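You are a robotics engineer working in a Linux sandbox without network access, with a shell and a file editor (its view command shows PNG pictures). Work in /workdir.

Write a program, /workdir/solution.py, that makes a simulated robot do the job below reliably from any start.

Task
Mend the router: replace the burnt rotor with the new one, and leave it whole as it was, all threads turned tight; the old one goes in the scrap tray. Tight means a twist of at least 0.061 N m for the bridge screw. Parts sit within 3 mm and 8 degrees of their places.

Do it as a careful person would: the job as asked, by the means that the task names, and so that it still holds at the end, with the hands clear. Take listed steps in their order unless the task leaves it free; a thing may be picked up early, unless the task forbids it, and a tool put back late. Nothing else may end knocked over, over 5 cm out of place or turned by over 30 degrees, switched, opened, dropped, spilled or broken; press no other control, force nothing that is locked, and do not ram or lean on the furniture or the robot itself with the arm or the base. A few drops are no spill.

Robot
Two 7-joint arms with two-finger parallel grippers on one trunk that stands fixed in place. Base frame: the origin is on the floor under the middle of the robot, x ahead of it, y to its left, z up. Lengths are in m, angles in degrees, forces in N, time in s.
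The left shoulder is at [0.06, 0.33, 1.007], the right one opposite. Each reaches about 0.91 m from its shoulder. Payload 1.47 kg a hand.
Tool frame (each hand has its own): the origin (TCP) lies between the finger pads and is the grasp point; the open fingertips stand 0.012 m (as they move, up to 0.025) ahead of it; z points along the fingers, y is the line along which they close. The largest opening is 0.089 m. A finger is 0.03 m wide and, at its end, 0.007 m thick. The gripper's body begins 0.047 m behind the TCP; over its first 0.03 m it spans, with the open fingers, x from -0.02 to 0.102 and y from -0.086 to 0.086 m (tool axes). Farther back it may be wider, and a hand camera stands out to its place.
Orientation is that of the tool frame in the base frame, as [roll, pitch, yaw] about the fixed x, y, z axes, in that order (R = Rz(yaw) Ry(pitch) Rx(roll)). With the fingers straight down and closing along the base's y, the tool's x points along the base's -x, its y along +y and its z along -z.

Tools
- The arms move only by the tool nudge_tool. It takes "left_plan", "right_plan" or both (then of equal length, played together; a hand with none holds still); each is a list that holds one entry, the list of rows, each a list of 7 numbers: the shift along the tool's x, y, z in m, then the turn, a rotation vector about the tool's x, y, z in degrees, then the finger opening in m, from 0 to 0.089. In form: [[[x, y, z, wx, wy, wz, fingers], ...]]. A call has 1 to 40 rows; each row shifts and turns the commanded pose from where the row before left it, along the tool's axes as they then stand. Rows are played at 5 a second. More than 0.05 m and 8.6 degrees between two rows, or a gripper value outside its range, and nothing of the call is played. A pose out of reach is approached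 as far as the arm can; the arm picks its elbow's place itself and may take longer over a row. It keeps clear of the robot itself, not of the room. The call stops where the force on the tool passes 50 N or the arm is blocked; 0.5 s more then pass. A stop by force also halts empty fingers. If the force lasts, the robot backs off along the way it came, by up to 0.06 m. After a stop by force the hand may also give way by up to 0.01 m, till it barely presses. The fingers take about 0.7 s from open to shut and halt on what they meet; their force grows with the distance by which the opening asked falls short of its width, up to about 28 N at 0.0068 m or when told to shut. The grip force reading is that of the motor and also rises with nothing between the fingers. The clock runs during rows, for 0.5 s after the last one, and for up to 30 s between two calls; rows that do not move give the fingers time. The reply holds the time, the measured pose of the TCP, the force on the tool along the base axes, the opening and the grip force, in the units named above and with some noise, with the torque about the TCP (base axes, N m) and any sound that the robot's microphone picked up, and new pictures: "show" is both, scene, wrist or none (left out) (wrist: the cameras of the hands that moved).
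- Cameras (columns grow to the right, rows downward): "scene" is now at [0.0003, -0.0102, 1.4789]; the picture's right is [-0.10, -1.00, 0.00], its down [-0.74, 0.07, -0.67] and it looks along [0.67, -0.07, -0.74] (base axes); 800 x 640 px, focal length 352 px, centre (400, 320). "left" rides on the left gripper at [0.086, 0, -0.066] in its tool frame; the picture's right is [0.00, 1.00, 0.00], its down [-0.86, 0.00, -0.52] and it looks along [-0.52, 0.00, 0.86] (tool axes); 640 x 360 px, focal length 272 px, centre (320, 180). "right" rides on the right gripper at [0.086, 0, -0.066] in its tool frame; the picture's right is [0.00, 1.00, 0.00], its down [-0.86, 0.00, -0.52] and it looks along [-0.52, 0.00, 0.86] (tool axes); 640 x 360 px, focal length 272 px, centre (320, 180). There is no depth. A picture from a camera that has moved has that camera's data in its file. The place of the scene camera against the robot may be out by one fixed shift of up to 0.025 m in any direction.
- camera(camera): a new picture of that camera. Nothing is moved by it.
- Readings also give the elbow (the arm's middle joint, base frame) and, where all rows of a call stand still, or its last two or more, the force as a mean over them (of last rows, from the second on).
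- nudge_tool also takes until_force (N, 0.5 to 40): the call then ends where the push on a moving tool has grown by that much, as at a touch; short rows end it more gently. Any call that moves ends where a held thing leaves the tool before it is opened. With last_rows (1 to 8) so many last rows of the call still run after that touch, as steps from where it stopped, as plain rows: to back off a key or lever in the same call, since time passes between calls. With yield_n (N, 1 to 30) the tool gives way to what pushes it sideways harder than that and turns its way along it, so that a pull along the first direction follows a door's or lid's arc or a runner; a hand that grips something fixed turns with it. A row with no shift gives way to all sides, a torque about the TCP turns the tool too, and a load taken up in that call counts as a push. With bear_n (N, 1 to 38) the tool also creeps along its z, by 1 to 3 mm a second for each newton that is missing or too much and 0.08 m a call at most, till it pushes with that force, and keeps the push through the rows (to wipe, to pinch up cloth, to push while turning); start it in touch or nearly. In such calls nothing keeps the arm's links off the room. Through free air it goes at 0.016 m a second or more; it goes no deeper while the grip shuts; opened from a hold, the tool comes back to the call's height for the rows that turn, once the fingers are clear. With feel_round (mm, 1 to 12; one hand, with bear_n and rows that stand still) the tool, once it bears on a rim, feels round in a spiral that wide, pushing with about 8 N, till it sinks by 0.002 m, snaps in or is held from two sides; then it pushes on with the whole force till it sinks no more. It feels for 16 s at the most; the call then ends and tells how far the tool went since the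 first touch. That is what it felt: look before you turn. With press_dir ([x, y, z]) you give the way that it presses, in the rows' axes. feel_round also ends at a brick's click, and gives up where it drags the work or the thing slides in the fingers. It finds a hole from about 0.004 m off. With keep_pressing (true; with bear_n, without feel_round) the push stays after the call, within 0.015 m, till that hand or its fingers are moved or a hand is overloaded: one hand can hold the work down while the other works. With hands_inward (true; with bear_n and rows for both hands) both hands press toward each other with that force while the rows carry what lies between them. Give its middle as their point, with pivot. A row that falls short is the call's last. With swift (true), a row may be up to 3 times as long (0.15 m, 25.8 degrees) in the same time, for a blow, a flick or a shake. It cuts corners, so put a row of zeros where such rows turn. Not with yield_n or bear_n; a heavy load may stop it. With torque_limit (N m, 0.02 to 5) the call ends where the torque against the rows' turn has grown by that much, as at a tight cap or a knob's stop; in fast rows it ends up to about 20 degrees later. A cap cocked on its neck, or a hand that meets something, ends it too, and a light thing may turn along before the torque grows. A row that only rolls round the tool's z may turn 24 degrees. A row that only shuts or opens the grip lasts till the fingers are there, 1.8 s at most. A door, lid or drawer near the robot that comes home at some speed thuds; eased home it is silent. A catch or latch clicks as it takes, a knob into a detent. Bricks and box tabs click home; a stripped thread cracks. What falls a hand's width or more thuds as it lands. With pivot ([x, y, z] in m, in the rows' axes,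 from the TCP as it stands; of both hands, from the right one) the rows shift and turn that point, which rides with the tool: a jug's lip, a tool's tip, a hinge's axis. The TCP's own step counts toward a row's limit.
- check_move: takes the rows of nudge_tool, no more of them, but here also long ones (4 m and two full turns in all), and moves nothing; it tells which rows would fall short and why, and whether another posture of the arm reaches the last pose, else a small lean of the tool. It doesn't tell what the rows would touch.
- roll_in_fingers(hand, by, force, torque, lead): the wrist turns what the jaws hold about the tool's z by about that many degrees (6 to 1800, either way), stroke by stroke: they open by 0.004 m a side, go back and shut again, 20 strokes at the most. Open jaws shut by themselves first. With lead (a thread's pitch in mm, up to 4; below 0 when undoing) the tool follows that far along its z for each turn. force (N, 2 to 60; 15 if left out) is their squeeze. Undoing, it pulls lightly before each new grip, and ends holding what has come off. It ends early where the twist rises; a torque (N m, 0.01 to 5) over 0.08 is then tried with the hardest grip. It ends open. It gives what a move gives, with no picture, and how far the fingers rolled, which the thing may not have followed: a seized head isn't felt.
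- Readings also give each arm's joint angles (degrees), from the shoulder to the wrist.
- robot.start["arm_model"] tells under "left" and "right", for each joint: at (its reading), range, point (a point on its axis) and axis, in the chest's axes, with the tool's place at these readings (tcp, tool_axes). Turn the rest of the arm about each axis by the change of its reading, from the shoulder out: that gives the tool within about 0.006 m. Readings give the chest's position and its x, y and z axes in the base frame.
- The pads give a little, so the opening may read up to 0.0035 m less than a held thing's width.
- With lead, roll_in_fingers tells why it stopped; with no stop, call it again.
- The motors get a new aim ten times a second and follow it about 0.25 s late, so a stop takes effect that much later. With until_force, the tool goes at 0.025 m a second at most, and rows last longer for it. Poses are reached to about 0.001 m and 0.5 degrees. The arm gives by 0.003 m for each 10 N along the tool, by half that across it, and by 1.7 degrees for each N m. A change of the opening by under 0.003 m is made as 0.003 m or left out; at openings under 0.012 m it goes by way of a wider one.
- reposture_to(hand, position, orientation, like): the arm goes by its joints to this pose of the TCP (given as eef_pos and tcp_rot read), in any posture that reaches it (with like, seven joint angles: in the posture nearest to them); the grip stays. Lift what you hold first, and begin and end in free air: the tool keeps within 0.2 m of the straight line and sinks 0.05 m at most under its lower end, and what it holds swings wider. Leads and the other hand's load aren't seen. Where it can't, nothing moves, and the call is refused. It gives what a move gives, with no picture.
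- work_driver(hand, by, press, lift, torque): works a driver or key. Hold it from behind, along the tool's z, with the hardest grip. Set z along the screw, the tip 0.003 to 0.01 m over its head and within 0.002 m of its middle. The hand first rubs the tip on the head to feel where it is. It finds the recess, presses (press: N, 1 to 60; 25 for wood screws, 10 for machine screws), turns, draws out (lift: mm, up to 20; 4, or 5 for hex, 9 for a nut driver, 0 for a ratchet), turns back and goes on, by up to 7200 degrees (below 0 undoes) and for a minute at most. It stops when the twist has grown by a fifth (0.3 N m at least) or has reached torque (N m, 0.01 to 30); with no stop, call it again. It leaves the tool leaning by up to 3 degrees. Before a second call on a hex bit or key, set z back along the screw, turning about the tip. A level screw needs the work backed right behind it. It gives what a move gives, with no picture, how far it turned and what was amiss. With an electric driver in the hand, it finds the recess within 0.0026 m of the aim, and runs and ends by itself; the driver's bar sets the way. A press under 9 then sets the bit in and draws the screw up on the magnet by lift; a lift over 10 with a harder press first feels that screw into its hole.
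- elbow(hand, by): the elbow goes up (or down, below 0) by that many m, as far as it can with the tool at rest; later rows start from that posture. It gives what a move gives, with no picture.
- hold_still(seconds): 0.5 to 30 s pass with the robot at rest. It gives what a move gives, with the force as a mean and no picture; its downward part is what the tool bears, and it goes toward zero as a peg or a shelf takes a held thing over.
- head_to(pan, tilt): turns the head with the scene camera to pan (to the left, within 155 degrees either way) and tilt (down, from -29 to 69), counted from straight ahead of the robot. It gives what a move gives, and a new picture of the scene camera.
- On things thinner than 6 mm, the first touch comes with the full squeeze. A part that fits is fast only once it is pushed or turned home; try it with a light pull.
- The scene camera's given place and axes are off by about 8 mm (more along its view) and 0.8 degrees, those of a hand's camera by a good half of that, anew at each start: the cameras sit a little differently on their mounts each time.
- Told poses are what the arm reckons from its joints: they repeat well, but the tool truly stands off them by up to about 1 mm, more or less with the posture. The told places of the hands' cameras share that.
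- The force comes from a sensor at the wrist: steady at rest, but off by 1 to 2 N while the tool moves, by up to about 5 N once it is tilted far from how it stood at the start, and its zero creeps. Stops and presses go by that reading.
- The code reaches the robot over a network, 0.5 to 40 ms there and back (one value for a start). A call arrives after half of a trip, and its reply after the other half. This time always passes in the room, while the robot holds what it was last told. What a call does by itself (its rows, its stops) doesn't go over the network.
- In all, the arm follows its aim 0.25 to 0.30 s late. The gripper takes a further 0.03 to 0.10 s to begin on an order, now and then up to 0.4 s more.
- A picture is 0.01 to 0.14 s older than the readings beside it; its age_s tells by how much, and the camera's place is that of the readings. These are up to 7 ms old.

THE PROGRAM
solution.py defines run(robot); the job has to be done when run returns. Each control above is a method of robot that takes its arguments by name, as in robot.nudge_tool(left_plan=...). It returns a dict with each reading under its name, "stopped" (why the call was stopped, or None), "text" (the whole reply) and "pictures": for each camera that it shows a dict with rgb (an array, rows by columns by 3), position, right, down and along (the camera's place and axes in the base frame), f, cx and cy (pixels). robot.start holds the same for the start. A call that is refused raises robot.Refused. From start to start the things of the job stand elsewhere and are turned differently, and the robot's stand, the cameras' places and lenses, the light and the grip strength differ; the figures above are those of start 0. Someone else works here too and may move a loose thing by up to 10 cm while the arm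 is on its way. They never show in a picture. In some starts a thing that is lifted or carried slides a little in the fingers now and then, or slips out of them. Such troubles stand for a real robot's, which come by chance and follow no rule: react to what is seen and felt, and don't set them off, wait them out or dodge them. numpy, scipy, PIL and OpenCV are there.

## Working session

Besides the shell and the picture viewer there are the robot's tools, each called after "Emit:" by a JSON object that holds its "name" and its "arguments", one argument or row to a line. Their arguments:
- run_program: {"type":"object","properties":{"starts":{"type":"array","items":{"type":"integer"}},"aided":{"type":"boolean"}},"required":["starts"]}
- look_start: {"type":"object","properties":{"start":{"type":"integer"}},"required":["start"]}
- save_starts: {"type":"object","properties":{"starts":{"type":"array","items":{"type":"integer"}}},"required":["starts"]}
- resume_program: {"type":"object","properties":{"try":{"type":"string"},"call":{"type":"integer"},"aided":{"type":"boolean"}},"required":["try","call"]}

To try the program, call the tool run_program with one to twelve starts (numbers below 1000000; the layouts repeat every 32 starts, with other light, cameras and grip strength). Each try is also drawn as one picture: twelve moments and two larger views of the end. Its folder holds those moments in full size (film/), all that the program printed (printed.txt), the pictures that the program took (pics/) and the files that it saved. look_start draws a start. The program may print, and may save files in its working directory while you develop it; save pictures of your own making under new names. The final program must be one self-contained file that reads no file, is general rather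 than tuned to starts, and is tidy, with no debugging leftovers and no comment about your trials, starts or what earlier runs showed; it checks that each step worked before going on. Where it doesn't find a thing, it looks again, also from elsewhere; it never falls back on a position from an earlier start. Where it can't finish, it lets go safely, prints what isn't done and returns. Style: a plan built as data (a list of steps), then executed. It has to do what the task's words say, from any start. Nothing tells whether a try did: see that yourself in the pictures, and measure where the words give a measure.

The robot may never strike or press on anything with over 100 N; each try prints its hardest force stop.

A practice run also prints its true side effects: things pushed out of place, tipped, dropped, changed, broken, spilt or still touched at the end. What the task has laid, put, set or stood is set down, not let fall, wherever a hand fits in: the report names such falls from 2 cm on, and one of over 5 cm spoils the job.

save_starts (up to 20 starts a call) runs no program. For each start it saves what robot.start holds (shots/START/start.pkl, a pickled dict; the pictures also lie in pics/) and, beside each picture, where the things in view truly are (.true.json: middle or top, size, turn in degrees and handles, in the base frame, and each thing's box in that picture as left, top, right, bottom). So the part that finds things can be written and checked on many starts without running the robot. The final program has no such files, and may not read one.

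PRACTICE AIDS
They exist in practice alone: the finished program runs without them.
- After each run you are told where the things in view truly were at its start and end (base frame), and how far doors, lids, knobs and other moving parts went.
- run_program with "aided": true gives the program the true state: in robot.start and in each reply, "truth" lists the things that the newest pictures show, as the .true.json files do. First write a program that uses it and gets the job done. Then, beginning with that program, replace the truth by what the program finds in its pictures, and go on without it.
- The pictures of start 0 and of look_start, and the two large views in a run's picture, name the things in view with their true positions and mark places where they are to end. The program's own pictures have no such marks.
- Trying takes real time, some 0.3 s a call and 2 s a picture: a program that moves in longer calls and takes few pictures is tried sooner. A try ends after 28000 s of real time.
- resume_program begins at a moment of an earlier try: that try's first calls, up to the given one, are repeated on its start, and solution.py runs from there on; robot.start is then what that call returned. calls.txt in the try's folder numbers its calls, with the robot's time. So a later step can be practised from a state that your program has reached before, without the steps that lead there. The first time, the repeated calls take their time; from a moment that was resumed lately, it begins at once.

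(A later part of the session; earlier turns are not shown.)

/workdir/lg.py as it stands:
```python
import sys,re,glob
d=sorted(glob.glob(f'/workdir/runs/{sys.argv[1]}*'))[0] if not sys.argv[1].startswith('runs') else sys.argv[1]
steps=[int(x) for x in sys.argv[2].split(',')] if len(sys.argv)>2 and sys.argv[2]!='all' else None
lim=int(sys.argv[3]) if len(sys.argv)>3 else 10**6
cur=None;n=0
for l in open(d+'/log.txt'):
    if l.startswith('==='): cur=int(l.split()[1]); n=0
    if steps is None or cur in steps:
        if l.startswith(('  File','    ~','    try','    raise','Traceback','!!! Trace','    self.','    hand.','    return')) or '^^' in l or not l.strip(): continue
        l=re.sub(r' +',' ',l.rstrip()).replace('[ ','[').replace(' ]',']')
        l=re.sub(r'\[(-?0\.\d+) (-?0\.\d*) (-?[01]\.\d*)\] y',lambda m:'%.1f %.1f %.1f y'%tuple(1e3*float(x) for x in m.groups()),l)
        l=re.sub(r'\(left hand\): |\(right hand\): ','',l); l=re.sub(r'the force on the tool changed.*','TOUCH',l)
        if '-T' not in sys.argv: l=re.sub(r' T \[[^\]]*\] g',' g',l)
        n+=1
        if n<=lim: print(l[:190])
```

```bash
cd /workdir && python lg.py 026_start8 7,8,17,18; python lg.py 026_start21 11; python lg.py 026_start1 0; python lg.py 026_start9 21
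```

```text
=== 7 lift the bridge off (call 90, t 336)
 91 338.0 travel.move l n9 548.4 93.8 949.1 y99 l0 e [-0.1 0.4 0.1] F [-0.2 -0.1 0.1] g 0.0422
 92 338.9 grasp.move l n2 548.5 93.2 915.5 y99 l0 e [-0. -0.2 -0.1] F [-0.3 -0.5 0.2] g 0.0422
 93 341.5 grasp.feel l n10 547.9 92.9 885.2 y99 l0 e [-0.6 -0.5 -0.4] F [-0.2 -0.3 0.1] g 0.0422
 94 343.5 grasp.fingers l n4 548.4 93.0 885.7 y99 l0 e [-0.1 -0.4 0.1] F [0. -0.7 0.5] g 0.0239
 T bridge screw [(0.545, 0.116, 0.859, 157.0, 0), (0.552, 0.071, 0.859, 154.0, 0)]
 picture p07_011.pkl
 HELD bridge was [-0.38 0.00 21.10 | -0.00 179.90 0.00] change [0.70 0.00 -0.24 | 0.00 0.35 -0.00]
 96 345.3 take_out.feel l n6 548.4 93.4 898.0 y99 l0 e [-0.1 0. 0.4] F [0. -0.1 -0.4] g 0.0239
 T bearing bridge [(0.548, 0.094, 0.87, -81.0, 0)]
 T bridge screw [(0.545, 0.117, 0.867, 157.0, 0), (0.552, 0.071, 0.867, 154.0, 0)]
 97 346.7 take_out.move l n4 549.1 93.5 911.2 y99 l0 e [0.6 0.1 -0.4] F [-0.2 -0.1 -0.4] g 0.0239
 T bearing bridge [(0.549, 0.094, 0.884, -81.0, 0)]
 T bridge screw [(0.545, 0.117, 0.88, 157.0, 0), (0.553, 0.071, 0.88, 154.0, 0)]
 T burnt rotor [(0.549, 0.094, 0.81, -81.0, 1)]
 98 348.0 travel.move l n4 548.7 93.5 947.7 y99 l0 e [0.2 0.1 0.1] F [0. -0.2 0.] g 0.0239
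 T bearing bridge [(0.549, 0.094, 0.92, -81.0, 0)]
 T bridge screw [(0.545, 0.117, 0.916, 157.0, 0), (0.553, 0.071, 0.916, 154.0, 0)]
 picture p07_012.pkl
 HELD bridge was [-0.38 0.00 21.10 | -0.00 179.90 0.00] change [0.79 -0.00 -0.65 | 0.00 -0.93 0.00]
=== 8 set the bridge down (call 99, t 348)
 100 350.7 travel.move l n8 468.5 261.0 947.3 y99 l-0 e [-0.1 -0. -0.3] F [-0.1 -0.4 -0.2] g 0.0239
 T bearing bridge [(0.468, 0.261, 0.92, -81.0, 0)]
 T bridge screw [(0.465, 0.284, 0.916, 157.0, 0), (0.472, 0.239, 0.916, 154.0, 0)]
 picture p08_013.pkl
 HELD bridge was [-0.38 0.00 21.10 | -0.00 179.90 0.00] change [0.84 0.00 -0.06 | -0.00 -1.21 -0.00]
 102 352.4 set_down.move l n5 468.5 261.5 790.3 y99 l-0 e [-0.1 0.5 -0.4] F [0. -0.2 -0.1] g 0.0239
 T bearing bridge [(0.468, 0.262, 0.759, -81.0, 0)]
 T bridge screw [(0.464, 0.285, 0.756, 158.0, 0), (0.471, 0.24, 0.756, 155.0, 0)]
 103 355.1 set_down.feel l n22 468.9 261.1 782.2 y99 l-0 e [0.3 0.1 13.5] F [-0.1 -0.2 0.5] g 0.0239 11 TOUCH
 T bearing bridge [(0.469, 0.261, 0.751, -81.0, 0)]
 T bridge screw [(0.464, 0.284, 0.751, 158.0, 1), (0.472, 0.239, 0.75, 155.0, 0)]
 104 356.7 set_down.fingers l n4 468.8 261.1 782.2 y99 l-0 e [0.2 0.1 0.] F [-0.2 -0.1 0.4] g 0.0414
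 T bridge screw [(0.464, 0.284, 0.75, 158.0, 0), (0.472, 0.239, 0.75, 155.0, 0)]
 105 358.2 set_down.move l n5 468.7 260.6 832.1 y99 l-0 e [0.1 -0.4 -0.1] F [-0.1 -0.1 0.3] g 0.0414
 picture p08_014.pkl
=== 17 pick up the bridge (call 194, t 509)
 195 511.2 travel.move l n9 468.9 260.8 948.0 y99 l0 e [0.1 -0.7 -0.6] F [0. -0.2 0.1] g 0.046
 picture p17_035.pkl
 find bridge ('[468.80 260.79 739.60 | 0.00 0.00 99.09]', 'support 0.64') 0.2s
 197 513.3 pick_up.move l n6 469.1 260.5 828.4 y99 l0 e [0.3 -0.3 -0.2] F [-0.1 0. 0.4] g 0.046
 picture p17_036.pkl
 find bridge ('[468.54 261.07 739.60 | 0.00 0.00 99.25]', 'support 0.67') 0.1s
 199 514.7 pick_up.move l n3 469.1 260.4 828.4 y99 l0 e [0.6 -0.7 -0.2] F [-0.1 0. 0.4] g 0.046
 200 515.7 grasp.move l n2 469.2 260.5 807.6 y99 l0 e [0.7 -0.6 -1.] F [-0.2 0.1 0.6] g 0.046
 201 518.2 grasp.feel l n10 469.3 260.7 777.7 y99 l0 e [0.8 -0.4 -0.9] F [-0.1 0. 0.2] g 0.046
 202 520.0 grasp.fingers l n4 469.3 260.7 777.6 y99 l0 e [0.8 -0.4 -1.] F [-0.2 0. 0.3] g 0.0239
 T bearing bridge [(0.469, 0.262, 0.751, -81.0, 0)]
 T bridge screw [(0.466, 0.284, 0.75, 159.0, 0), (0.473, 0.239, 0.751, 154.0, 11)]
 picture p17_037.pkl
 HELD bridge was [-0.59 0.00 20.00 | -0.00 179.70 0.00] change [0.56 0.00 0.08 | 0.00 -0.98 0.00]
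 204 521.7 pick_up.move l n5 469.1 261.0 798.0 y99 l0 e [0.6 -0.1 -0.6] F [0. -0.1 -0.3] g 0.0239
 T bearing bridge [(0.469, 0.262, 0.771, -81.0, 0)]
 T bridge screw [(0.466, 0.285, 0.768, 159.0, 0), (0.473, 0.24, 0.768, 155.0, 0)]
=== 18 put the bridge on (call 204, t 522)
 205 523.1 travel.move l n11 473.7 251.2 946.5 y99 l-0 e [-74.9 158.3 -1.1] F [-0.3 0.1 0.4] g 0.0 5 the held thing left the tool; the comman
 T bearing bridge [(0.463, 0.261, 0.751, -83.0, 0)]
 T bridge screw [(0.461, 0.285, 0.75, -159.0, 0), (0.465, 0.238, 0.751, 155.0, 8)]
<run_path>.Dropped: stopped in row 5 the held thing left the tool; the commanded pose is now the measured one
=== 11 draw the burnt rotor out (call 122, t 383)
 123 385.4 travel.move l n11 548.2 42.7 950.0 y99 l0 e [-0.2 -0.2 -0.2] F [0.7 -0.4 -0.1] g 0.0409
 124 386.6 grasp.move l n3 548.7 43.4 889.1 y99 l0 e [0.3 0.5 -0.] F [0.6 -0.8 0.1] g 0.0409
 125 389.2 grasp.feel l n10 548.2 43.3 858.7 y99 l0 e [-0.2 0.4 -0.4] F [0.5 -0.4 -0.1] g 0.0409
 126 390.9 grasp.fingers l n4 548.3 43.2 859.1 y99 l0 e [-0.1 0.3 -0.] F [0.6 -0.6 0.5] g 0.0229
 T burnt rotor [(0.548, 0.044, 0.81, -81.0, 1)]
 picture p11_019.pkl
 HELD burnt rotor was [0.25 0.16 16.95 | -0.00 179.90 0.16] change [0.54 -0.00 0.69 | 0.00 2.83 -0.00]
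 128 393.0 take_out.feel l n6 548.0 43.5 866.5 y99 l0 e [-0.4 0.6 -4.6] F [0.4 -0.3 -3.6] g 0.0229 6 TOUCH
 T burnt rotor [(0.548, 0.045, 0.817, -81.0, 1)]
<run_path>.Trouble: the burnt rotor does not come off
=== 0 find the router and the things round it (call 0, t 0)
 1 2.6 survey.move r n10 300.0 -460.6 1079.6 y0 l0 e [0. -0.6 -0.4] F [-0.5 0.4 0.] g 0.0887
 2 4.8 survey.move l n8 419.7 220.4 1080.1 y9 l15 e [-0.3 0.4 0.1] F [-0.6 -0.2 0.3] g 0.0887
 picture p00_001.pkl
 4 7.4 survey.move l n10 419.8 -80.3 1079.7 y9 l15 e [-0.2 -0.3 -0.3] F [-0.5 -0.1 0.1] g 0.0887
 picture p00_002.pkl
 find router ('[602.54 38.84 740.00 | 0.00 0.00 27.27]', 'support 0.47') 0.5s
 6 13.3 survey.move l n18 563.2 106.6 952.0 y-63 l25 e [-2.7 -3.3 2.] F [-0.2 -0.8 0.8] g 0.0887
 7 14.1 survey.move l n3 563.3 107.5 952.4 y-63 l25 e [-2.6 -2.4 2.4] F [-0.1 -0.4 0.6] g 0.0887
<run_path>.Trouble: the left hand fell short of its goal
=== 21 pick up the cap (call 258, t 800)
 259 803.4 travel.move l n13 492.8 116.2 949.4 y99 l0 e [0.1 0.2 0.] F [-0.2 -0.1 -0.1] g 0.088
 T bridge screw [(0.645, 0.067, 0.854, 82.0, 0)]
 picture p21_041.pkl
 find cap ('[492.19 115.59 740.00 | 0.00 0.00 2.00]', 'support 0.60') 0.2s
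 261 805.1 pick_up.move l n5 492.3 116.5 838.2 y99 l0 e [0.1 0.9 0.2] F [-0.5 -0.6 -0.4] g 0.088
 picture p21_042.pkl
 find cap None 0.1s
<run_path>.Trouble: the cap is not to be seen
```

```bash
cd /workdir && for s in 8 2 3 0 9 21; do echo "#### $s"; grep -h "HELD\|^=== \(1\|7\|9\|11\|13\|15\|17\|21\) " runs/026_start$s/log.txt | sed 's/ was \[\([^|]*\)|[^]]*\]/ \1/; s/-0.00/0/g; s/ 0.00/ 0/g; s/(call.*//' | tr -s ' ' | grep -v === ; done; grep -c thud runs/026*/log.txt
```

```text
#### 8
 HELD cap -0.30 0 10.02 change [0.85 0 -0.53 | 0 0.33 0] 
 HELD cap -0.30 0 10.02 change [-0.03 0 0.02 | 0 0.18 0] 
 HELD cap -0.30 0 10.02 change [0.76 0 -0.90 | 0 0.36 0] 
 HELD bridge -0.38 0 21.10 change [0.70 0 -0.24 | 0 0.35 0] 
 HELD bridge -0.38 0 21.10 change [0.79 0 -0.65 | 0 -0.93 0] 
 HELD bridge -0.38 0 21.10 change [0.84 0 -0.06 | 0 -1.21 0] 
 HELD brush ring -0.09 0.03 14.30 change [0.12 0 0.23 | 0 1.21 0] 
 HELD brush ring -0.09 0.03 14.30 change [1.50 0 -1.21 | 0 1.65 0] 
 HELD brush ring -0.09 0.03 14.30 change [1.21 0 -0.97 | 0 1.08 0] 
 HELD burnt rotor 0.09 0.16 17.30 change [0.29 0 0.38 | 0 -0.49 0] 
 HELD burnt rotor 0.09 0.16 17.30 change [-0.46 0 0.64 | 0 -0.17 0] 
 HELD new rotor -0.30 -0.16 16.70 change [-0.34 0 0.61 | 0 0.07 0] 
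 HELD new rotor -0.30 -0.16 16.70 change [-0.73 0 1.24 | 0 -0.11 0] 
 HELD new rotor -0.30 -0.16 16.70 change [-0.85 0 0.65 | 0 0.05 0] 
 HELD brush ring -0.57 -0.06 14.60 change [-0.07 0 0.40 | 0 1.91 0] 
 HELD brush ring -0.57 -0.06 14.60 change [1.31 0 -0.22 | 0 1.63 0] 
 HELD brush ring -0.57 -0.06 14.60 change [0.61 0 0.02 | 0 1.59 0] 
 HELD bridge -0.59 0 20.00 change [0.56 0 0.08 | 0 -0.98 0] 
#### 2
 HELD cap -0.62 -0.07 9.93 change [0.01 0 -0.20 | 0 0.09 0] 
 HELD cap -0.62 -0.07 9.93 change [-0.87 0 0.08 | 0 -0.16 0] 
 HELD cap -0.62 -0.07 9.93 change [-0.55 0 0.39 | 0 -0.06 0] 
 HELD bridge -0.03 0 21.05 change [-0.30 0 -0.30 | 0 1.00 0] 
 HELD bridge -0.03 0 21.05 change [0.53 0 -1.22 | 0 0.35 0] 
 HELD bridge -0.03 0 21.05 change [0.62 0 -0.67 | 0 0.86 0] 
 HELD brush ring -0.43 0 14.35 change [-1.34 0 -0.44 | 0 -0.25 0] 
 HELD brush ring -0.43 0 14.35 change [-0.53 0 -1.44 | 0 0.58 0] 
 HELD brush ring -0.43 0 14.35 change [-0.37 0 -1.15 | 0 0.70 0] 
 HELD burnt rotor -0.29 0 17.05 change [1.53 0 -1.36 | 0 1.98 0] 
 HELD burnt rotor -0.29 0 17.05 change [-1.14 0 0.25 | 0 -0.09 0] 
 HELD new rotor -0.63 0 17.33 change [-2.47 0 0.47 | 0 -1.64 0] 
 HELD new rotor -0.63 0 17.33 change [-3.11 0 0.92 | 0 -2.03 0] TAKEN
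 HELD new rotor 1.34 0 14.76 change [0.27 0 -0.26 | 0 0.47 0] 
#### 3
 HELD cap 0.36 -0.07 10.68 change [-0.64 0 0.63 | 0 -0.38 0] 
 HELD cap 0.36 -0.07 10.68 change [-0.82 0 0.70 | 0 -0.07 0] 
 HELD cap 0.36 -0.07 10.68 change [-0.43 0 0.82 | 0 -0.15 0] 
 HELD bridge 0.25 0.03 21.15 change [-2.04 0 0.42 | 0 0.99 0] 
 HELD bridge 0.25 0.03 21.15 change [-0.44 0 -1.72 | 0 -0.40 0] 
 HELD bridge 0.25 0.03 21.15 change [-0.92 0 -0.92 | 0 0.17 0] 
 HELD brush ring 0.06 0 14.65 change [-2.41 0 0.36 | 0 1.27 0] 
 HELD brush ring 0.06 0 14.65 change [-1.19 0 -1.48 | 0 1.06 0] 
 HELD brush ring 0.06 0 14.65 change [-0.58 0 -1.57 | 0 1.22 0] 
 HELD burnt rotor -0.15 0 16.75 change [-0.20 0 -1.74 | 0 -0.68 0] 
 HELD burnt rotor -0.15 0 16.75 change [-1.23 0 -0.99 | 0 -1.17 0] 
 HELD new rotor -0.55 0.78 20.00 change [1.68 0 -1.23 | 0 0.08 0] 
 HELD new rotor -0.55 0.78 20.00 change [-1.53 0 -0.02 | 0 1.25 0] 
 HELD new rotor -0.55 0.78 20.00 change [-0.67 0 -0.75 | 0 2.90 0] TAKEN
 HELD brush ring -0.74 0 14.85 change [0.58 0 -0.99 | 0 1.07 0] 
 HELD brush ring -0.74 0 14.85 change [1.22 0 -1.23 | 0 1.51 0] 
 HELD brush ring -0.74 0 14.85 change [1.54 0 -2.07 | 0 1.40 0] 
 HELD bridge -0.05 -0.06 21.25 change [0.61 0 -1.29 | 0 -1.60 0] 
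 HELD bridge -0.05 -0.06 21.25 change [0.43 0 -0.98 | 0 -0.39 0] 
 HELD bridge -0.05 -0.06 21.25 change [-0.22 0 -0.02 | 0 0.04 0] 
 HELD cap -0.25 -0.07 10.45 change [-0.03 0 -0.21 | 0 -0.05 0] 
 HELD cap -0.25 -0.07 10.45 change [0.03 0 -0.91 | 0 0 0] 
 HELD cap -0.25 -0.07 10.45 change [-0.36 0 0.02 | 0 -0.21 0] 
#### 0
 HELD cap 0.81 -0.13 9.95 change [-0.48 0 0.41 | 0 -0.13 0] 
 HELD cap 0.81 -0.13 9.95 change [-0.01 0 -0.22 | 0 0.14 0] 
 HELD cap 0.81 -0.13 9.95 change [-0.30 0 0.80 | 0 -0.15 0] 
 HELD bridge -0.12 -0.03 20.35 change [-1.45 0 0.80 | 0 1.01 0] 
 HELD bridge -0.12 -0.03 20.35 change [-0.43 0 -0.56 | 0 -0.31 0] 
 HELD bridge -0.12 -0.03 20.35 change [-0.65 0 -0.25 | 0 -0.08 0] 
 HELD brush ring 0.26 -0.03 14.25 change [-1.52 0 0.04 | 0 -0.89 0] 
 HELD brush ring 0.26 -0.03 14.25 change [-1.01 0 -0.34 | 0 1.17 0] 
 HELD brush ring 0.26 -0.03 14.25 change [-1.65 0 0.25 | 0 1.35 0] 
 HELD burnt rotor 0.40 -0.16 16.95 change [-0.21 0 -0.28 | 0 -0.77 0] 
 HELD burnt rotor 0.40 -0.16 16.95 change [-0.50 0 0.13 | 0 -0.27 0] 
 HELD new rotor 0.05 -0.32 16.85 change [0.10 0 -0.32 | 0 0.23 0] 
 HELD new rotor 0.05 -0.32 16.85 change [-0.29 0 0.66 | 0 0.12 0] 
 HELD new rotor 0.05 -0.32 16.85 change [0.17 0 0 | 0 0.84 0] 
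 HELD brush ring -0.40 -0.03 14.85 change [-0.11 0 0.25 | 0 1.08 0] 
 HELD brush ring -0.40 -0.03 14.85 change [0.02 0 -0.13 | 0 0.49 0] 
 HELD brush ring -0.40 -0.03 14.85 change [0.44 0 -0.01 | 0 0.77 0] 
 HELD bridge -0.04 0.03 22.15 change [0.49 0 -0.05 | 0 -2.25 0] 
 HELD bridge -0.04 0.03 22.15 change [-0.22 0 0.42 | 0 0.64 0] 
 HELD bridge -0.04 0.03 22.15 change [-0.62 0 0.46 | 0 1.01 0] 
 HELD cap 0.01 0.07 10.85 change [-2.01 0 0.98 | 0 0.20 0] 
 HELD cap 0.01 0.07 10.85 change [-1.64 0 0.48 | 0 -0.06 0] 
 HELD cap 0.01 0.07 10.85 change [-1.95 0 1.01 | 0 0.05 0] 
#### 9
 HELD cap 0.10 -0.13 9.89 change [-0.83 0 0.53 | 0 -0.44 0] 
 HELD cap 0.10 -0.13 9.89 change [-0.65 0 -0.25 | 0 0.02 0] 
 HELD cap 0.10 -0.13 9.89 change [0.68 0 -1.90 | 0 0.72 0] 
 HELD bridge 0.34 0 20.90 change [-0.93 0 -0.86 | 0 0.65 0] 
 HELD bridge 0.34 0 20.90 change [-0.56 0 -0.79 | 0 0.48 0] 
 HELD bridge 0.34 0 20.90 change [-0.68 0 -0.93 | 0 0.54 0] 
 HELD brush ring 0.13 0 15.00 change [-2.32 0 0.23 | 0 0.08 0] 
 HELD brush ring 0.13 0 15.00 change [-1.02 0 -0.84 | 0 1.11 0] 
 HELD brush ring 0.13 0 15.00 change [-1.18 0 -0.61 | 0 1.28 0] 
 HELD burnt rotor 0.47 0 16.90 change [0.31 0 -1.10 | 0 -0.74 0] 
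 HELD burnt rotor 0.47 0 16.90 change [-0.53 0 -0.45 | 0 0.04 0] 
 HELD new rotor -1.30 -0.64 18.61 change [-0.65 0 1.21 | 0 0.05 0] 
 HELD new rotor -1.30 -0.64 18.61 change [-1.25 0 0.60 | 0 -0.17 0] 
 HELD new rotor -1.30 -0.64 18.61 change [-0.66 0 -0.22 | 0 0.23 0] 
 HELD brush ring 0.81 0 14.00 change [0.98 0 -1.44 | 0 1.15 0] 
 HELD brush ring 0.81 0 14.00 change [0.65 0 -1.37 | 0 1.05 0] 
 HELD brush ring 0.81 0 14.00 change [0.50 0 -1.53 | 0 1.15 0] 
 HELD bridge 0.09 0.03 20.60 change [0.57 0 -0.93 | 0 -1.25 0] 
 HELD bridge 0.09 0.03 20.60 change [0.37 0 -0.62 | 0 1.34 0] 
 HELD bridge 0.09 0.03 20.60 change [0.20 0 -0.62 | 0 0.92 0] 
#### 21
 HELD cap 0.11 -0.07 11.01 change [0.63 0 -1.18 | 0 1.06 0] 
 HELD cap 0.11 -0.07 11.01 change [0.78 0 -1.36 | 0 0.83 0] 
 HELD cap 0.11 -0.07 11.01 change [1.20 0 -1.57 | 0 1.03 0] 
 HELD bridge 0 0.03 21.25 change [2.72 0 -2.16 | 0 -2.68 0] TAKEN
 HELD bridge -2.72 0.03 23.40 change [-0.04 0 -0.39 | 0 2.57 0] 
 HELD bridge -2.72 0.03 23.40 change [2.24 0 -2.83 | 0 1.69 0] TAKEN
 HELD brush ring 0.15 0 14.75 change [-0.80 0 0.32 | 0 0.49 0] 
 HELD brush ring 0.15 0 14.75 change [-0.52 0 -0.10 | 0 0.92 0] 
 HELD brush ring 0.15 0 14.75 change [0.91 0 -1.36 | 0 0.92 0] 
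 HELD burnt rotor 0.25 0.16 16.95 change [0.54 0 0.69 | 0 2.83 0] 
runs/026_start0/log.txt:0
runs/026_start1/log.txt:0
runs/026_start11/log.txt:0
runs/026_start2/log.txt:0
runs/026_start21/log.txt:0
runs/026_start3/log.txt:0
runs/026_start8/log.txt:0
runs/026_start9/log.txt:0
```

```bash
cd /workdir && ls && cat src/a_base.py && cat src/b_vision.py
```

```text
build.py
cal.py
core.py
d1.py
d2.py
dv.py
dv2.py
dv3.py
harness.py
lay.py
lg.py
lib.py
m12L.npy
m14L.npy
m17L.npy
m2L.npy
m7L.npy
m8R.npy
m9L.npy
mk.sh
mont.py
old
ov.py
pics
pm.py
runs
shots
solution.py
src
start0
t.py
v
vis.py
x1.py
x12L.npy
x14L.npy
x17L.npy
x2L.npy
x7L.npy
x8R.npy
x9L.npy
"""Mends the router: swaps its burnt rotor for the new one and builds it up again.

The left hand takes the router apart and puts it together; the right hand tightens the bridge
screws with the hex driver. Shapes are in millimetres, everything else in metres and degrees.
A frame is a 4 x 4 matrix; a hand's pose is [x, y, z, yaw, lean].
"""
from dataclasses import dataclass
from itertools import product

import cv2
import numpy as np
from scipy.ndimage import map_coordinates, maximum_filter
from scipy.spatial.transform import Rotation


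class Trouble(Exception):
    """A step did not work out."""


class Dropped(Trouble):
    """The held part has left the fingers."""


# ---------------------------------------------------------------- geometry

MM = 0.001
UP = np.array([0.0, 0.0, 1.0])


def heading(yaw):
    return np.array([np.cos(np.radians(yaw)), np.sin(np.radians(yaw)), 0.0])


def bearing(vector):
    return np.degrees(np.arctan2(vector[1], vector[0]))


def nearest(angle, to, period=360):
    return angle + period * round((to - angle) / period)


def frame(point=(0, 0, 0), turn=(0, 0, 0)):
    """The frame at a point, turned by a rotation vector."""
    matrix = np.eye(4)
    matrix[:3, :3] = cv2.Rodrigues(np.radians(np.array(turn, float)))[0]
    matrix[:3, 3] = point
    return matrix


def upright(point, yaw=0.0):
    return frame(point, yaw * UP)


def apply(matrix, points):
    return np.asarray(points, float) @ matrix[:3, :3].T + matrix[:3, 3]


def origin(matrix):
    return matrix[:3, 3].copy()


def yaw_of(matrix, near=160, period=360):
    return nearest(bearing(matrix[:3, 1]) - 90, near, period)


def inverse(matrix):
    return np.linalg.inv(matrix)


def pose(point, yaw, lean=0.0):
    """Fingers down at lean 0; the camera sits behind the yaw's heading, a lean tips the fingers along it."""
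    return np.array([*point, yaw, lean], float)


def raised(goal, height):
    return goal + np.r_[height * UP, 0, 0]


def tool_frame(goal):
    return upright(goal[:3], goal[3]) @ frame(turn=(0, 180 - goal[4], 0))


def pose_with(local, point, yaw, lean=0.0):
    """The pose that brings a point of the tool frame to a point in the room."""
    return pose(point - apply(tool_frame(pose((0, 0, 0), yaw, lean)), local), yaw, lean)


# ---------------------------------------------------------------- the things

def box(half_x, half_y, bottom, top, x=0, y=0, corner=0.3):
    return corner, x, y, half_x, half_y, bottom, top


def cylinder(radius, bottom, top, x=0, y=0):
    return box(radius, radius, bottom, top, x, y, radius)


def lifted(shape, height):
    return [(*solid[:5], solid[5] + height, solid[6] + height) for solid in shape]


def circle(radius, count=8):
    return [radius * heading(360 * i / count)[:2] for i in range(count)]


MIDDLE = [(0, 0)]
BOTH = (-1, 1)


@dataclass(eq=False)
class Thing:
    """Its frame has the origin at its foot, and y along the line on which the fingers close on it."""
    name: str
    shape: list
    marks: list          # (colour, weight, height, spots): what it looks like from afar
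    radius: float
    period: int = 0      # turn after which it looks the same; 0 if it is round
    seat: float = 0.0    # height of its foot over the bench when it is in its place
    grip: float = 0.0    # height of the grip over its foot
    depth: float = 0.0   # how far ahead of the TCP the pads take it
    width: float = 0.0
    ledges: tuple = ()   # heights over its seat at which it can catch on the way in

    @property
    def height(self):
        return max(solid[6] for solid in self.shape) * MM


SCREW_SPAN = 0.023
BASE = ([box(61.7, 50, 0, 7.2, corner=5), cylinder(41, 7.2, 30.3), cylinder(32.9, 30.3, 78)]
        + [cylinder(4.1, 7.7, 8.7, 52 * i, 40 * j) for i in BOTH for j in BOTH])
HOUSING = BASE + [cylinder(29.1, 78, 83)] + [cylinder(5.1, 83, 112, 23 * i) for i in BOTH]
ROTOR_SHAPE = [cylinder(3.9, 0, 119), cylinder(12, 18, 29), cylinder(17.1, 29, 67), cylinder(13.7, 67, 69),
               cylinder(11.3, 83, 99.3)]

CAP = Thing('cap', [cylinder(32.9, 0.6, 51.5), cylinder(30, 51.5, 57.7), cylinder(20, 57.7, 73.6)],
            [('green', 1, 20, circle(24)), ('green', 1, 60, circle(14)), ('green', -1, 40, circle(70))],
            radius=0.034, seat=0.078, grip=0.038, depth=0.010, width=0.066, ledges=(0.052, 0.006))
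BRIDGE = Thing('bridge', [box(28.1, 9.2, 6, 13.3, corner=6), cylinder(11.9, 6, 22.4), cylinder(9.4, 22.4, 22.4),
                          cylinder(4.3, 22.4, 22.4)],
               [('grey', 1, 22, circle(8)), ('bench', -1, 13, [(x, y) for x in (-24, -16, 16, 24) for y in (-5, 5)]),
                ('bench', 1, 8, circle(48))],
               radius=0.03, period=180, seat=0.107, grip=0.018, depth=0.021, width=0.024, ledges=(0.018, 0.005))
RING = Thing('brush ring', [cylinder(28.9, 0, 9.5), cylinder(14.7, 9.5, 9.5)]
             + [box(5.9, 7.1, 9.5, 22.2, 0, 21 * i) for i in BOTH],
             [('grey', 1, 9, [(15 * i, 15 * j) for i in BOTH for j in BOTH]), ('brass', 1, 21, [(0, -21), (0, 21)]),
              ('bench', 0.5, 5, circle(50))],
             radius=0.03, period=180, seat=0.084, grip=0.016, depth=0.0145, width=0.056, ledges=(0.028,))
NEW_ROTOR = Thing('new rotor', ROTOR_SHAPE,
                  [('copper', 1, 73, circle(5, 4)), ('copper', 1, 92, circle(5, 4)), ('copper', -1, 85, circle(40)),
                   ('copper', -0.5, 10, circle(20))],
                  radius=0.018, seat=0.010, grip=0.091, depth=0.017, width=0.0228, ledges=(0.067, 0.037, 0.01))
OLD_ROTOR = Thing('burnt rotor', ROTOR_SHAPE, [('black', 1, 50, circle(8)), ('black', 1, 90, MIDDLE)],
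                  radius=0.018, seat=0.010, grip=0.091, depth=0.017, width=0.0228, ledges=(0.067,))
DRIVER = Thing('driver', [cylinder(2, 0, 46), cylinder(9.5, 46, 52), cylinder(12, 52, 107.5)],
               [('yellow', 1, 60, circle(5, 4)), ('yellow', 1, 100, circle(5, 4)), ('yellow', -1, 80, circle(35))],
               radius=0.014, seat=0.014, grip=0.084, depth=0.006, width=0.026, ledges=(0.030,))
TRAY = Thing('scrap tray', [box(84, 44, 0, 28, corner=6)],
             [('red', 1, 16, [(x, y) for x in range(-72, 73, 24) for y in (-32, 0, 32)]),
              ('red', -1, 16, [(x, 62 * i) for x in (-60, 0, 60) for i in BOTH] + [(-102, 0), (102, 0)])],
             radius=0.095, period=180)
BODY = Thing('housing', HOUSING, [], radius=0.045)
ROUTER = Thing('router', BASE + lifted(CAP.shape, CAP.seat / MM),
               [('green', 1, 115, circle(18)), ('blue', 1, 7, [(x * i, 36 * j) for x in (44, 54) for i in BOTH for j in BOTH]),
                ('blue', -0.5, 7, [(x, 62 * j) for x in (-45, 45) for j in BOTH]), ('green', -1, 115, circle(70))],
               radius=0.045, period=180)

# Middle and spread of log(red / green), log(blue / green) and log(green), counted from the bench's.
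COLOURS = {
    'bench': ((0, 0, 0), (0.08, 0.07, 0.7)),
    'green': ((-0.03, -0.5, 0), (0.13, 0.2, 0.9)),
    'blue': ((-0.03, 0.32, -0.35), (0.13, 0.12, 0.7)),
    'red': ((1.1, 0.04, -0.75), (0.35, 0.17, 0.9)),
    'copper': ((0.65, -0.42, -0.4), (0.22, 0.2, 0.9)),
    'brass': ((0.48, -0.58, -0.1), (0.17, 0.2, 0.8)),
    'yellow': ((0.52, -1.2, -0.1), (0.25, 0.4, 0.9)),
    'grey': ((0.21, 0.1, 0.2), (0.09, 0.11, 0.7)),
    'black': ((0.25, 0.05, -1.3), (0.25, 0.25, 0.6)),
}


# ---------------------------------------------------------------- seeing

def hidden(shape, points, eye, skin=0.2):
    """Which points the shape hides from the eye, all in the shape's frame."""
    rays = eye - points + 1e-9
    out = np.zeros(len(points), bool)
    for corner, x, y, half_x, half_y, bottom, top in shape:
        if top > bottom:
            starts = points - (x, y, (bottom + top) / 2)
            half = np.array([half_x, half_y, (top - bottom) / 2]) - skin
            near, far = np.sort([(-half - starts) / rays, (half - starts) / rays], axis=0)
            near, far = np.maximum(near.max(1), 0), far.min(1)
            hit = near < far
            probes = starts[hit, :2] + np.linspace(near[hit], far[hit], 12)[..., None] * rays[hit, :2]
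            beyond = np.maximum(np.abs(probes) - (half_x - corner, half_y - corner), 0)
            out[hit] |= np.linalg.norm(beyond, axis=2).min(0) < corner - skin
    return out


def outline(shape, eye, gap=1.5):
    """Points and tangents of the shape's edges that the eye sees, in the shape's frame."""
    angles = (np.arange(65) + 0.5) * np.pi / 32
    normals = np.c_[np.cos(angles), np.sin(angles)]
    lines = []
    for corner, x, y, half_x, half_y, bottom, top in shape:
        rim = (x, y) + np.sign(normals) * (half_x - corner, half_y - corner) + corner * normals
        front = ((eye[:2] - rim) * normals).sum(1) > 0
        sides = ((rim[1:] + rim[:-1]) / 2)[front[1:] != front[:-1]]
        run = np.r_[0, np.linalg.norm(np.diff(rim, axis=0), axis=1).cumsum()]
        marks = np.linspace(0, run[-1], max(16, int(run[-1] / gap)))
        rim = np.c_[np.interp(marks, run, rim[:, 0]), np.interp(marks, run, rim[:, 1])]
        lines += [np.c_[rim, np.full(len(rim), z)] for z in {bottom, top}]
        lines += [np.linspace((*side, bottom), (*side, top), int((top - bottom) / gap) + 1) for side in sides]
    points = np.vstack([(line[1:] + line[:-1]) / 2 for line in lines])
    tangents = np.vstack([line[1:] - line[:-1] for line in lines])
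    seen = ~hidden(shape, points, eye)
    return points[seen], tangents[seen]


def sample(image, pixels):
    """The image's channels at the pixels; NaN outside it."""
    spots = pixels.reshape(-1, 2)[:, ::-1].T
    channels = [map_coordinates(image[..., c], spots, order=1, cval=np.nan) for c in range(image.shape[2])]
    return np.stack(channels, -1).reshape(*pixels.shape[:-1], image.shape[2])


class Picture:
    """A hand camera's picture. The mount is the camera's true frame in its told one, shared by its pictures."""

    def __init__(self, shot, mount, screens):
        self.rgb, self.mount, self.screens = shot['rgb'], mount, screens
        self.told = frame(shot['position'])
        self.told[:3, :3] = Rotation.from_matrix(np.array([shot['right'], shot['down'], shot['along']]).T).as_matrix()
        self.focal, self.middle = shot['f'], np.array([shot['cx'], shot['cy']]) - 0.5
        rgb = self.rgb.astype(np.float32)
        self.smooth = cv2.GaussianBlur(np.sqrt(rgb + 4), (0, 0), 0.7)
        dx, dy = (cv2.Sobel(cv2.GaussianBlur(self.smooth, (0, 0), 0.8), -1, *order) / 8 for order in ((1, 0), (0, 1)))
        xx, yy, xy = (dx * dx).sum(2), (dy * dy).sum(2), (dx * dy).sum(2)
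        self.grain = np.dstack([xx - yy, 2 * xy]) / (xx + yy + 0.06)[..., None]
        red, green, blue = cv2.split(np.log(cv2.GaussianBlur(rgb, (0, 0), 0.8) + 6))
        tint = np.dstack([red - green, blue - green, green])
        bench = (tint[..., 0] < -0.1) & (np.abs(tint[..., 1] + 0.15) < 0.25)
        self.tint = tint - (np.median(tint[bench], 0) if bench.any() else (-0.2, -0.15, 5))

    @property
    def eye(self):
        return origin(self.told @ self.mount)

    def project(self, points, mount=None):
        local = apply(inverse(self.told @ (self.mount if mount is None else mount)), points)
        return local[:, :2] / np.maximum(local[:, 2:], MM) * self.focal + self.middle

    def shows(self, points):
        """Which points lie in the picture and behind nothing that is known."""
        pixels = self.project(points)
        shown = ((pixels > 3) & (pixels < np.array(self.rgb.shape[1::-1]) - 4)).all(1)
        for shape, place in self.screens:
            local = inverse(place)
            shown[shown] = ~hidden(shape, apply(local, points[shown]) / MM, apply(local, self.eye) / MM)
        return shown

    def likeness(self, colour, points):
        """How well the points' pixels have the colour, from 0 to 1; NaN where they are not shown."""
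        middle, spread = COLOURS[colour]
        off = (((sample(self.tint, self.project(points)) - middle) / spread) ** 2).sum(1)
        return np.where(self.shows(points), np.exp(-off ** 2 / 8), np.nan)

    def contour(self, shape, place):
        """The shape's visible edge points (m, in its frame), with their pixels and normals."""
        points, tangents = outline(shape, apply(inverse(place), self.eye) / MM)
        shown = self.shows(apply(place, points * MM))
        points, tangents = points[shown] * MM, tangents[shown] * MM
        pixels = self.project(apply(place, points))
        along = self.project(apply(place, points + 0.1 * tangents)) - pixels
        return points, pixels, along[:, ::-1] * (1, -1) / (np.linalg.norm(along, axis=1, keepdims=True) + 1e-9)

    def best_shift(self, pixels, normals, reach):
        """The shift of a contour that lays it best on the picture's edges, and the support that it has there."""
        shifts = np.array(list(product(range(-reach, reach + 1), repeat=2)))
        stride = len(pixels) // 400 + 1
        spots = np.round(pixels[::stride]).astype(int) + shifts[:, None]
        spots = np.clip(spots, 0, np.array(self.rgb.shape[1::-1]) - 1)
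        nx, ny = normals[::stride].T
        support = np.einsum('spc,pc->s', self.grain[spots[..., 1], spots[..., 0]], np.c_[nx * nx - ny * ny, 2 * nx * ny])
        return shifts[support.argmax()], support.max() * stride

    def nearest_edges(self, pixels, normals, reach):
        """For each contour pixel the edge next to it along its normal, and a weight for that edge's strength."""
        steps = np.arange(-reach - 1, reach + 1.1, 0.5)
        profile = sample(self.smooth, pixels[:, None] + steps[:, None] * normals[:, None])
        slope = np.nan_to_num(np.linalg.norm(profile[:, 2:] - profile[:, :-2], axis=2))
        steps, before, top, after = steps[2:-2], slope[:, :-2], slope[:, 1:-1], slope[:, 2:]
        peaks = np.where((top > before) & (top >= after), top, 0)
        best = np.arange(len(peaks)), (np.sqrt(peaks) * np.exp(-(steps / reach) ** 2)).argmax(1)
        offset = steps[best[1]] + 0.25 * (after - before)[best] / np.maximum((2 * top - before - after)[best], 1e-6)
        return pixels + np.clip(offset, -reach, reach)[:, None] * normals, np.clip(peaks[best] / 0.6 - 0.3, 0, 1)


def support(shape, place, pictures, reach=0):
    """The share of the shape's visible contour that lies on edges of the pictures."""
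    contours = [(picture, *picture.contour(shape, place)[1:]) for picture in pictures]
    found = sum(picture.best_shift(pixels, normals, reach)[1] for picture, pixels, normals in contours)
    return found / (sum(len(pixels) for _, pixels, _ in contours) + 30)


def fit(shape, place, pictures, slack, reach=8, pivot=0.0, mount_slack=(0,) * 6):
    """Lays a shape's contour on the pictures' edges and returns its frame.

    slack is how far it may be off along (mm) and about (degrees) its own axes, at the height pivot.
    With mount_slack the camera's mount is put right, too.
    """
    slack = np.r_[slack, mount_slack]
    mount, first_mount = pictures[0].mount, pictures[0].mount.copy()
    free = np.eye(12)[slack > 0] * slack

    def frames(change):
        x = change @ free
        return (place @ frame(x[:3] * MM + pivot * UP, x[3:6]) @ frame(-pivot * UP),
                first_mount @ frame(x[6:9] * MM, x[9:]))

    def misses(change):
        moved, mounted = frames(change)
        return np.concatenate([((picture.project(apply(moved, points), mounted) - edges) * normals).sum(1) * weights
                               for picture, points, normals, edges, weights in matches])

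    change = np.zeros(len(free))
    for wide, narrow in ((reach, 4), (reach // 2, 3), (0, 3), (0, 2), (0, 2)):
        matches = []
        for picture in pictures:
            points, pixels, normals = picture.contour(shape, frames(change)[0])
            shift = picture.best_shift(pixels, normals, wide)[0]
            matches.append((picture, points, normals, *picture.nearest_edges(pixels + shift, normals, narrow)))
        miss = misses(change)
        slopes = np.array([(misses(change + 1e-3 * unit) - miss) / 1e-3 for unit in np.eye(len(free))]).T
        step = np.zeros(len(free))
        for scale in (wide + narrow, narrow, *[narrow / 5] * 5):
            weighted = slopes.T * 0.5 / (1 + ((miss + slopes @ step) / scale) ** 2)
            step = -np.linalg.solve(weighted @ slopes + np.eye(len(free)), weighted @ miss + change)
        change = change + step
        mount[:] = frames(change)[1]
    return frames(change)[0]


CELL = 0.004
STANDING = (10, 10, 0, 0, 0, 10)


def colour_map(colour, pictures, grid):
    """How well the pictures agree on a colour at each point of a grid."""
    seen = np.array([picture.likeness(colour, grid.reshape(-1, 3)) for picture in pictures])
    return (np.nansum(seen, 0) / (np.isfinite(seen).sum(0) + 0.3)).reshape(grid.shape[:2])


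def bench_grid(middle, half):
    ticks = np.arange(-half, half, CELL)
    return np.stack(np.meshgrid(ticks, ticks, [0.0], indexing='ij'), -1)[:, :, 0] + middle


def find(thing, pictures, middle, half, slack=STANDING, reach=8):
    """The frame of a thing that stands within half of middle, by its colours and then its edges; or None."""
    grid = bench_grid(middle, half + 0.1)
    layers = [colour_map(colour, pictures, grid + height * MM * UP) for colour, _, height, _ in thing.marks]
    yaws = np.arange(0, thing.period or 1, 10)
    scores = np.zeros((len(yaws), *grid.shape[:2]))
    for score, yaw in zip(scores, yaws):
        for layer, (_, weight, _, spots) in zip(layers, thing.marks):
            for spot in spots:
                cells = np.round(apply(upright((0, 0, 0), yaw), (*spot, 0))[:2] * MM / CELL).astype(int)
                score += weight / len(spots) * np.roll(layer, -cells, (0, 1))
    best = scores.max(0) / sum(max(mark[1], 0) for mark in thing.marks)
    best[np.abs(grid - middle).max(2) > half] = 0
    peaks = np.argwhere((best == maximum_filter(best, 9)) & (best > max(0.25, 0.6 * best.max())))
    found = []
    for i, j in sorted(peaks, key=lambda cell: -best[tuple(cell)])[:4]:
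        yaw = yaws[scores[:, i, j].argmax()]
        guesses = [upright(grid[i, j], yaw + turn) for turn in (range(-24, 25, 6) if thing.period else [0])]
        guess = max(guesses, key=lambda place: support(thing.shape, place, pictures, reach))
        place = fit(thing.shape, guess, pictures, slack, reach)
        found.append((best[i, j], support(thing.shape, place, pictures, reach // 2), place))
    found = [entry for entry in found if entry[1] > 0.2]
    return max(found, key=lambda entry: entry[0] * entry[1])[2] if found else None
```

```bash
cd /workdir && cat src/c_hand.py
```

```text
# ---------------------------------------------------------------- moving

WIDE, SHUT = 0.089, 0.0
TCP = np.zeros(3)


def finger_shape(opening):
    return [box(17, 14, -60, 27, 0, i * (opening / MM / 2 + 13)) for i in BOTH]


def hand_balls(opening):
    """Balls (x, y, z, radius; mm, tool frame) that cover the fingers, the gripper, its camera and the wrist."""
    half = opening / MM / 2
    return np.array([(x, i * (half + out), z, 9) for i in BOTH for x in (-7, 7) for z, out in ((17, 2), (0, 4))]
                    + [(0, i * (half + 14), -24, 18) for i in BOTH] + [(0, y, -56, 22) for y in range(-64, 65, 32)]
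                    + [(x, 0, -68, 25) for x in (45, 80)] + [(0, 0, z, 55) for z in range(-260, -120, 40)])


def distance(shape, points):
    """How far the points are from a shape, in its frame."""
    gaps = []
    for corner, x, y, half_x, half_y, bottom, top in shape:
        beyond = np.maximum(np.abs(points[:, :2] - (x, y)) - (half_x - corner, half_y - corner), 0)
        aside = np.maximum(np.linalg.norm(beyond, axis=1) - corner, 0)
        gaps.append(np.hypot(aside, points[:, 2] - np.clip(points[:, 2], bottom, top)))
    return np.min(gaps, 0)


class Hand:
    """One arm. Rows count from the pose last commanded, so it keeps that pose: as goal and as the frame aim."""

    def __init__(self, robot, side):
        self.robot, self.side, self.reply = robot, side, robot.start
        sign = 1 if side == 'left' else -1
        self.shoulder = np.array([0.06, 0.33 * sign, 1.007])
        self.rest = pose((0.3, 0.42 * sign - 0.04, 1.08), 0)
        self.mount = np.eye(4)
        self.opening = WIDE
        self.goal = pose(self.position, sign * (160 + self.read('joint angles')[6]))
        self.resync()

    def read(self, name):
        return np.array(self.reply[f'{self.side}_{name}'], float)

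    @property
    def position(self):
        return self.read('eef_pos')

    @property
    def tool(self):
        return frame(self.position, Rotation.from_euler('xyz', self.read('tcp_rot'), True).as_rotvec(True))

    def resync(self):
        self.aim = self.tool
        yaw, fingers = yaw_of(self.aim, self.goal[3]), self.aim[:3, 2]
        self.goal = pose(self.position, yaw, np.degrees(np.arctan2(fingers @ heading(yaw), -fingers[2])))

    def spare_reach(self, goal):
        """How much farther the arm could stretch at this pose."""
        tool = tool_frame(goal)
        x, y, z = apply(inverse(tool), self.shoulder)
        return 0.645 - np.hypot(np.hypot(x, y) - 0.076, z + 0.247)

    def row(self, goal, opening=None):
        self.goal = goal
        self.opening = self.opening if opening is None else opening
        step = inverse(self.aim) @ tool_frame(goal)
        shift, turn = origin(step).round(4), Rotation.from_matrix(step[:3, :3]).as_rotvec(True).round(2)
        self.aim = self.aim @ frame(shift, turn)
        return [*shift.tolist(), *turn.tolist(), float(self.opening)]

    def rows(self, goal, step=0.04):
        """Rows along the straight way to the goal, drawn in toward the shoulder where it leaves the reach."""
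        way = goal - self.goal
        count = int(np.linalg.norm(way[:3]) / step + np.linalg.norm(way[3:]) / 8.3 - 1e-6) + 1
        poses = np.linspace(self.goal, goal, count + 1)[1:]
        for between in poses[:-1]:
            while self.spare_reach(between) < min(self.spare_reach(self.goal), self.spare_reach(goal), 0.01) - MM:
                between[:3] += MM * heading(bearing(self.shoulder - between[:3]))
        return [self.row(between) for between in poses]

    def play(self, rows, **options):
        """Plays the rows and tells whether a touch that was asked for ended them."""
        for first in range(0, len(rows), 40):
            self.reply = self.robot.nudge_tool(**{f'{self.side}_plan': [rows[first:first + 40]]}, **options)
            stop = self.reply['stopped']
            if stop and 'as much as was asked' in stop:
                return True
            if stop:
                self.resync()
                raise (Dropped if 'left the tool' in stop else Trouble)(stop)
        return False

    def move(self, *goals, step=0.04, still=1):
        for _ in range(2):
            rows = [row for goal in goals for row in self.rows(goal, step)]
            self.play(rows + [self.row(self.goal) for _ in range(still)])
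            if np.linalg.norm(apply(self.tool - self.aim, [TCP, 0.1 * UP, (0.1, 0, 0)]), axis=1).max() < 0.004:
                return
            self.resync()
            goals = goals[-1:]
        raise Trouble(f'the {self.side} hand fell short of its goal')

    def feel(self, rise, force, step=MM):
        """Goes straight up or down till the force has grown by so much, and tells whether it has."""
        touched = self.play(self.rows(raised(self.goal, rise), step), until_force=force)
        if touched:
            self.goal = raised(self.goal, self.position[2] - self.goal[2])
            self.aim[2, 3] = self.goal[2]
        return touched

    def fingers(self, opening):
        """Opens or shuts the fingers and returns the opening that they reach."""
        self.play([self.row(self.goal, opening) for _ in range(4)])
        return self.read('opening')

    def look(self, screens=()):
        shot = self.robot.camera(camera=self.side)['pictures'][self.side]
        return Picture(shot, self.mount, [(finger_shape(self.read('opening')), self.tool), *screens])
```

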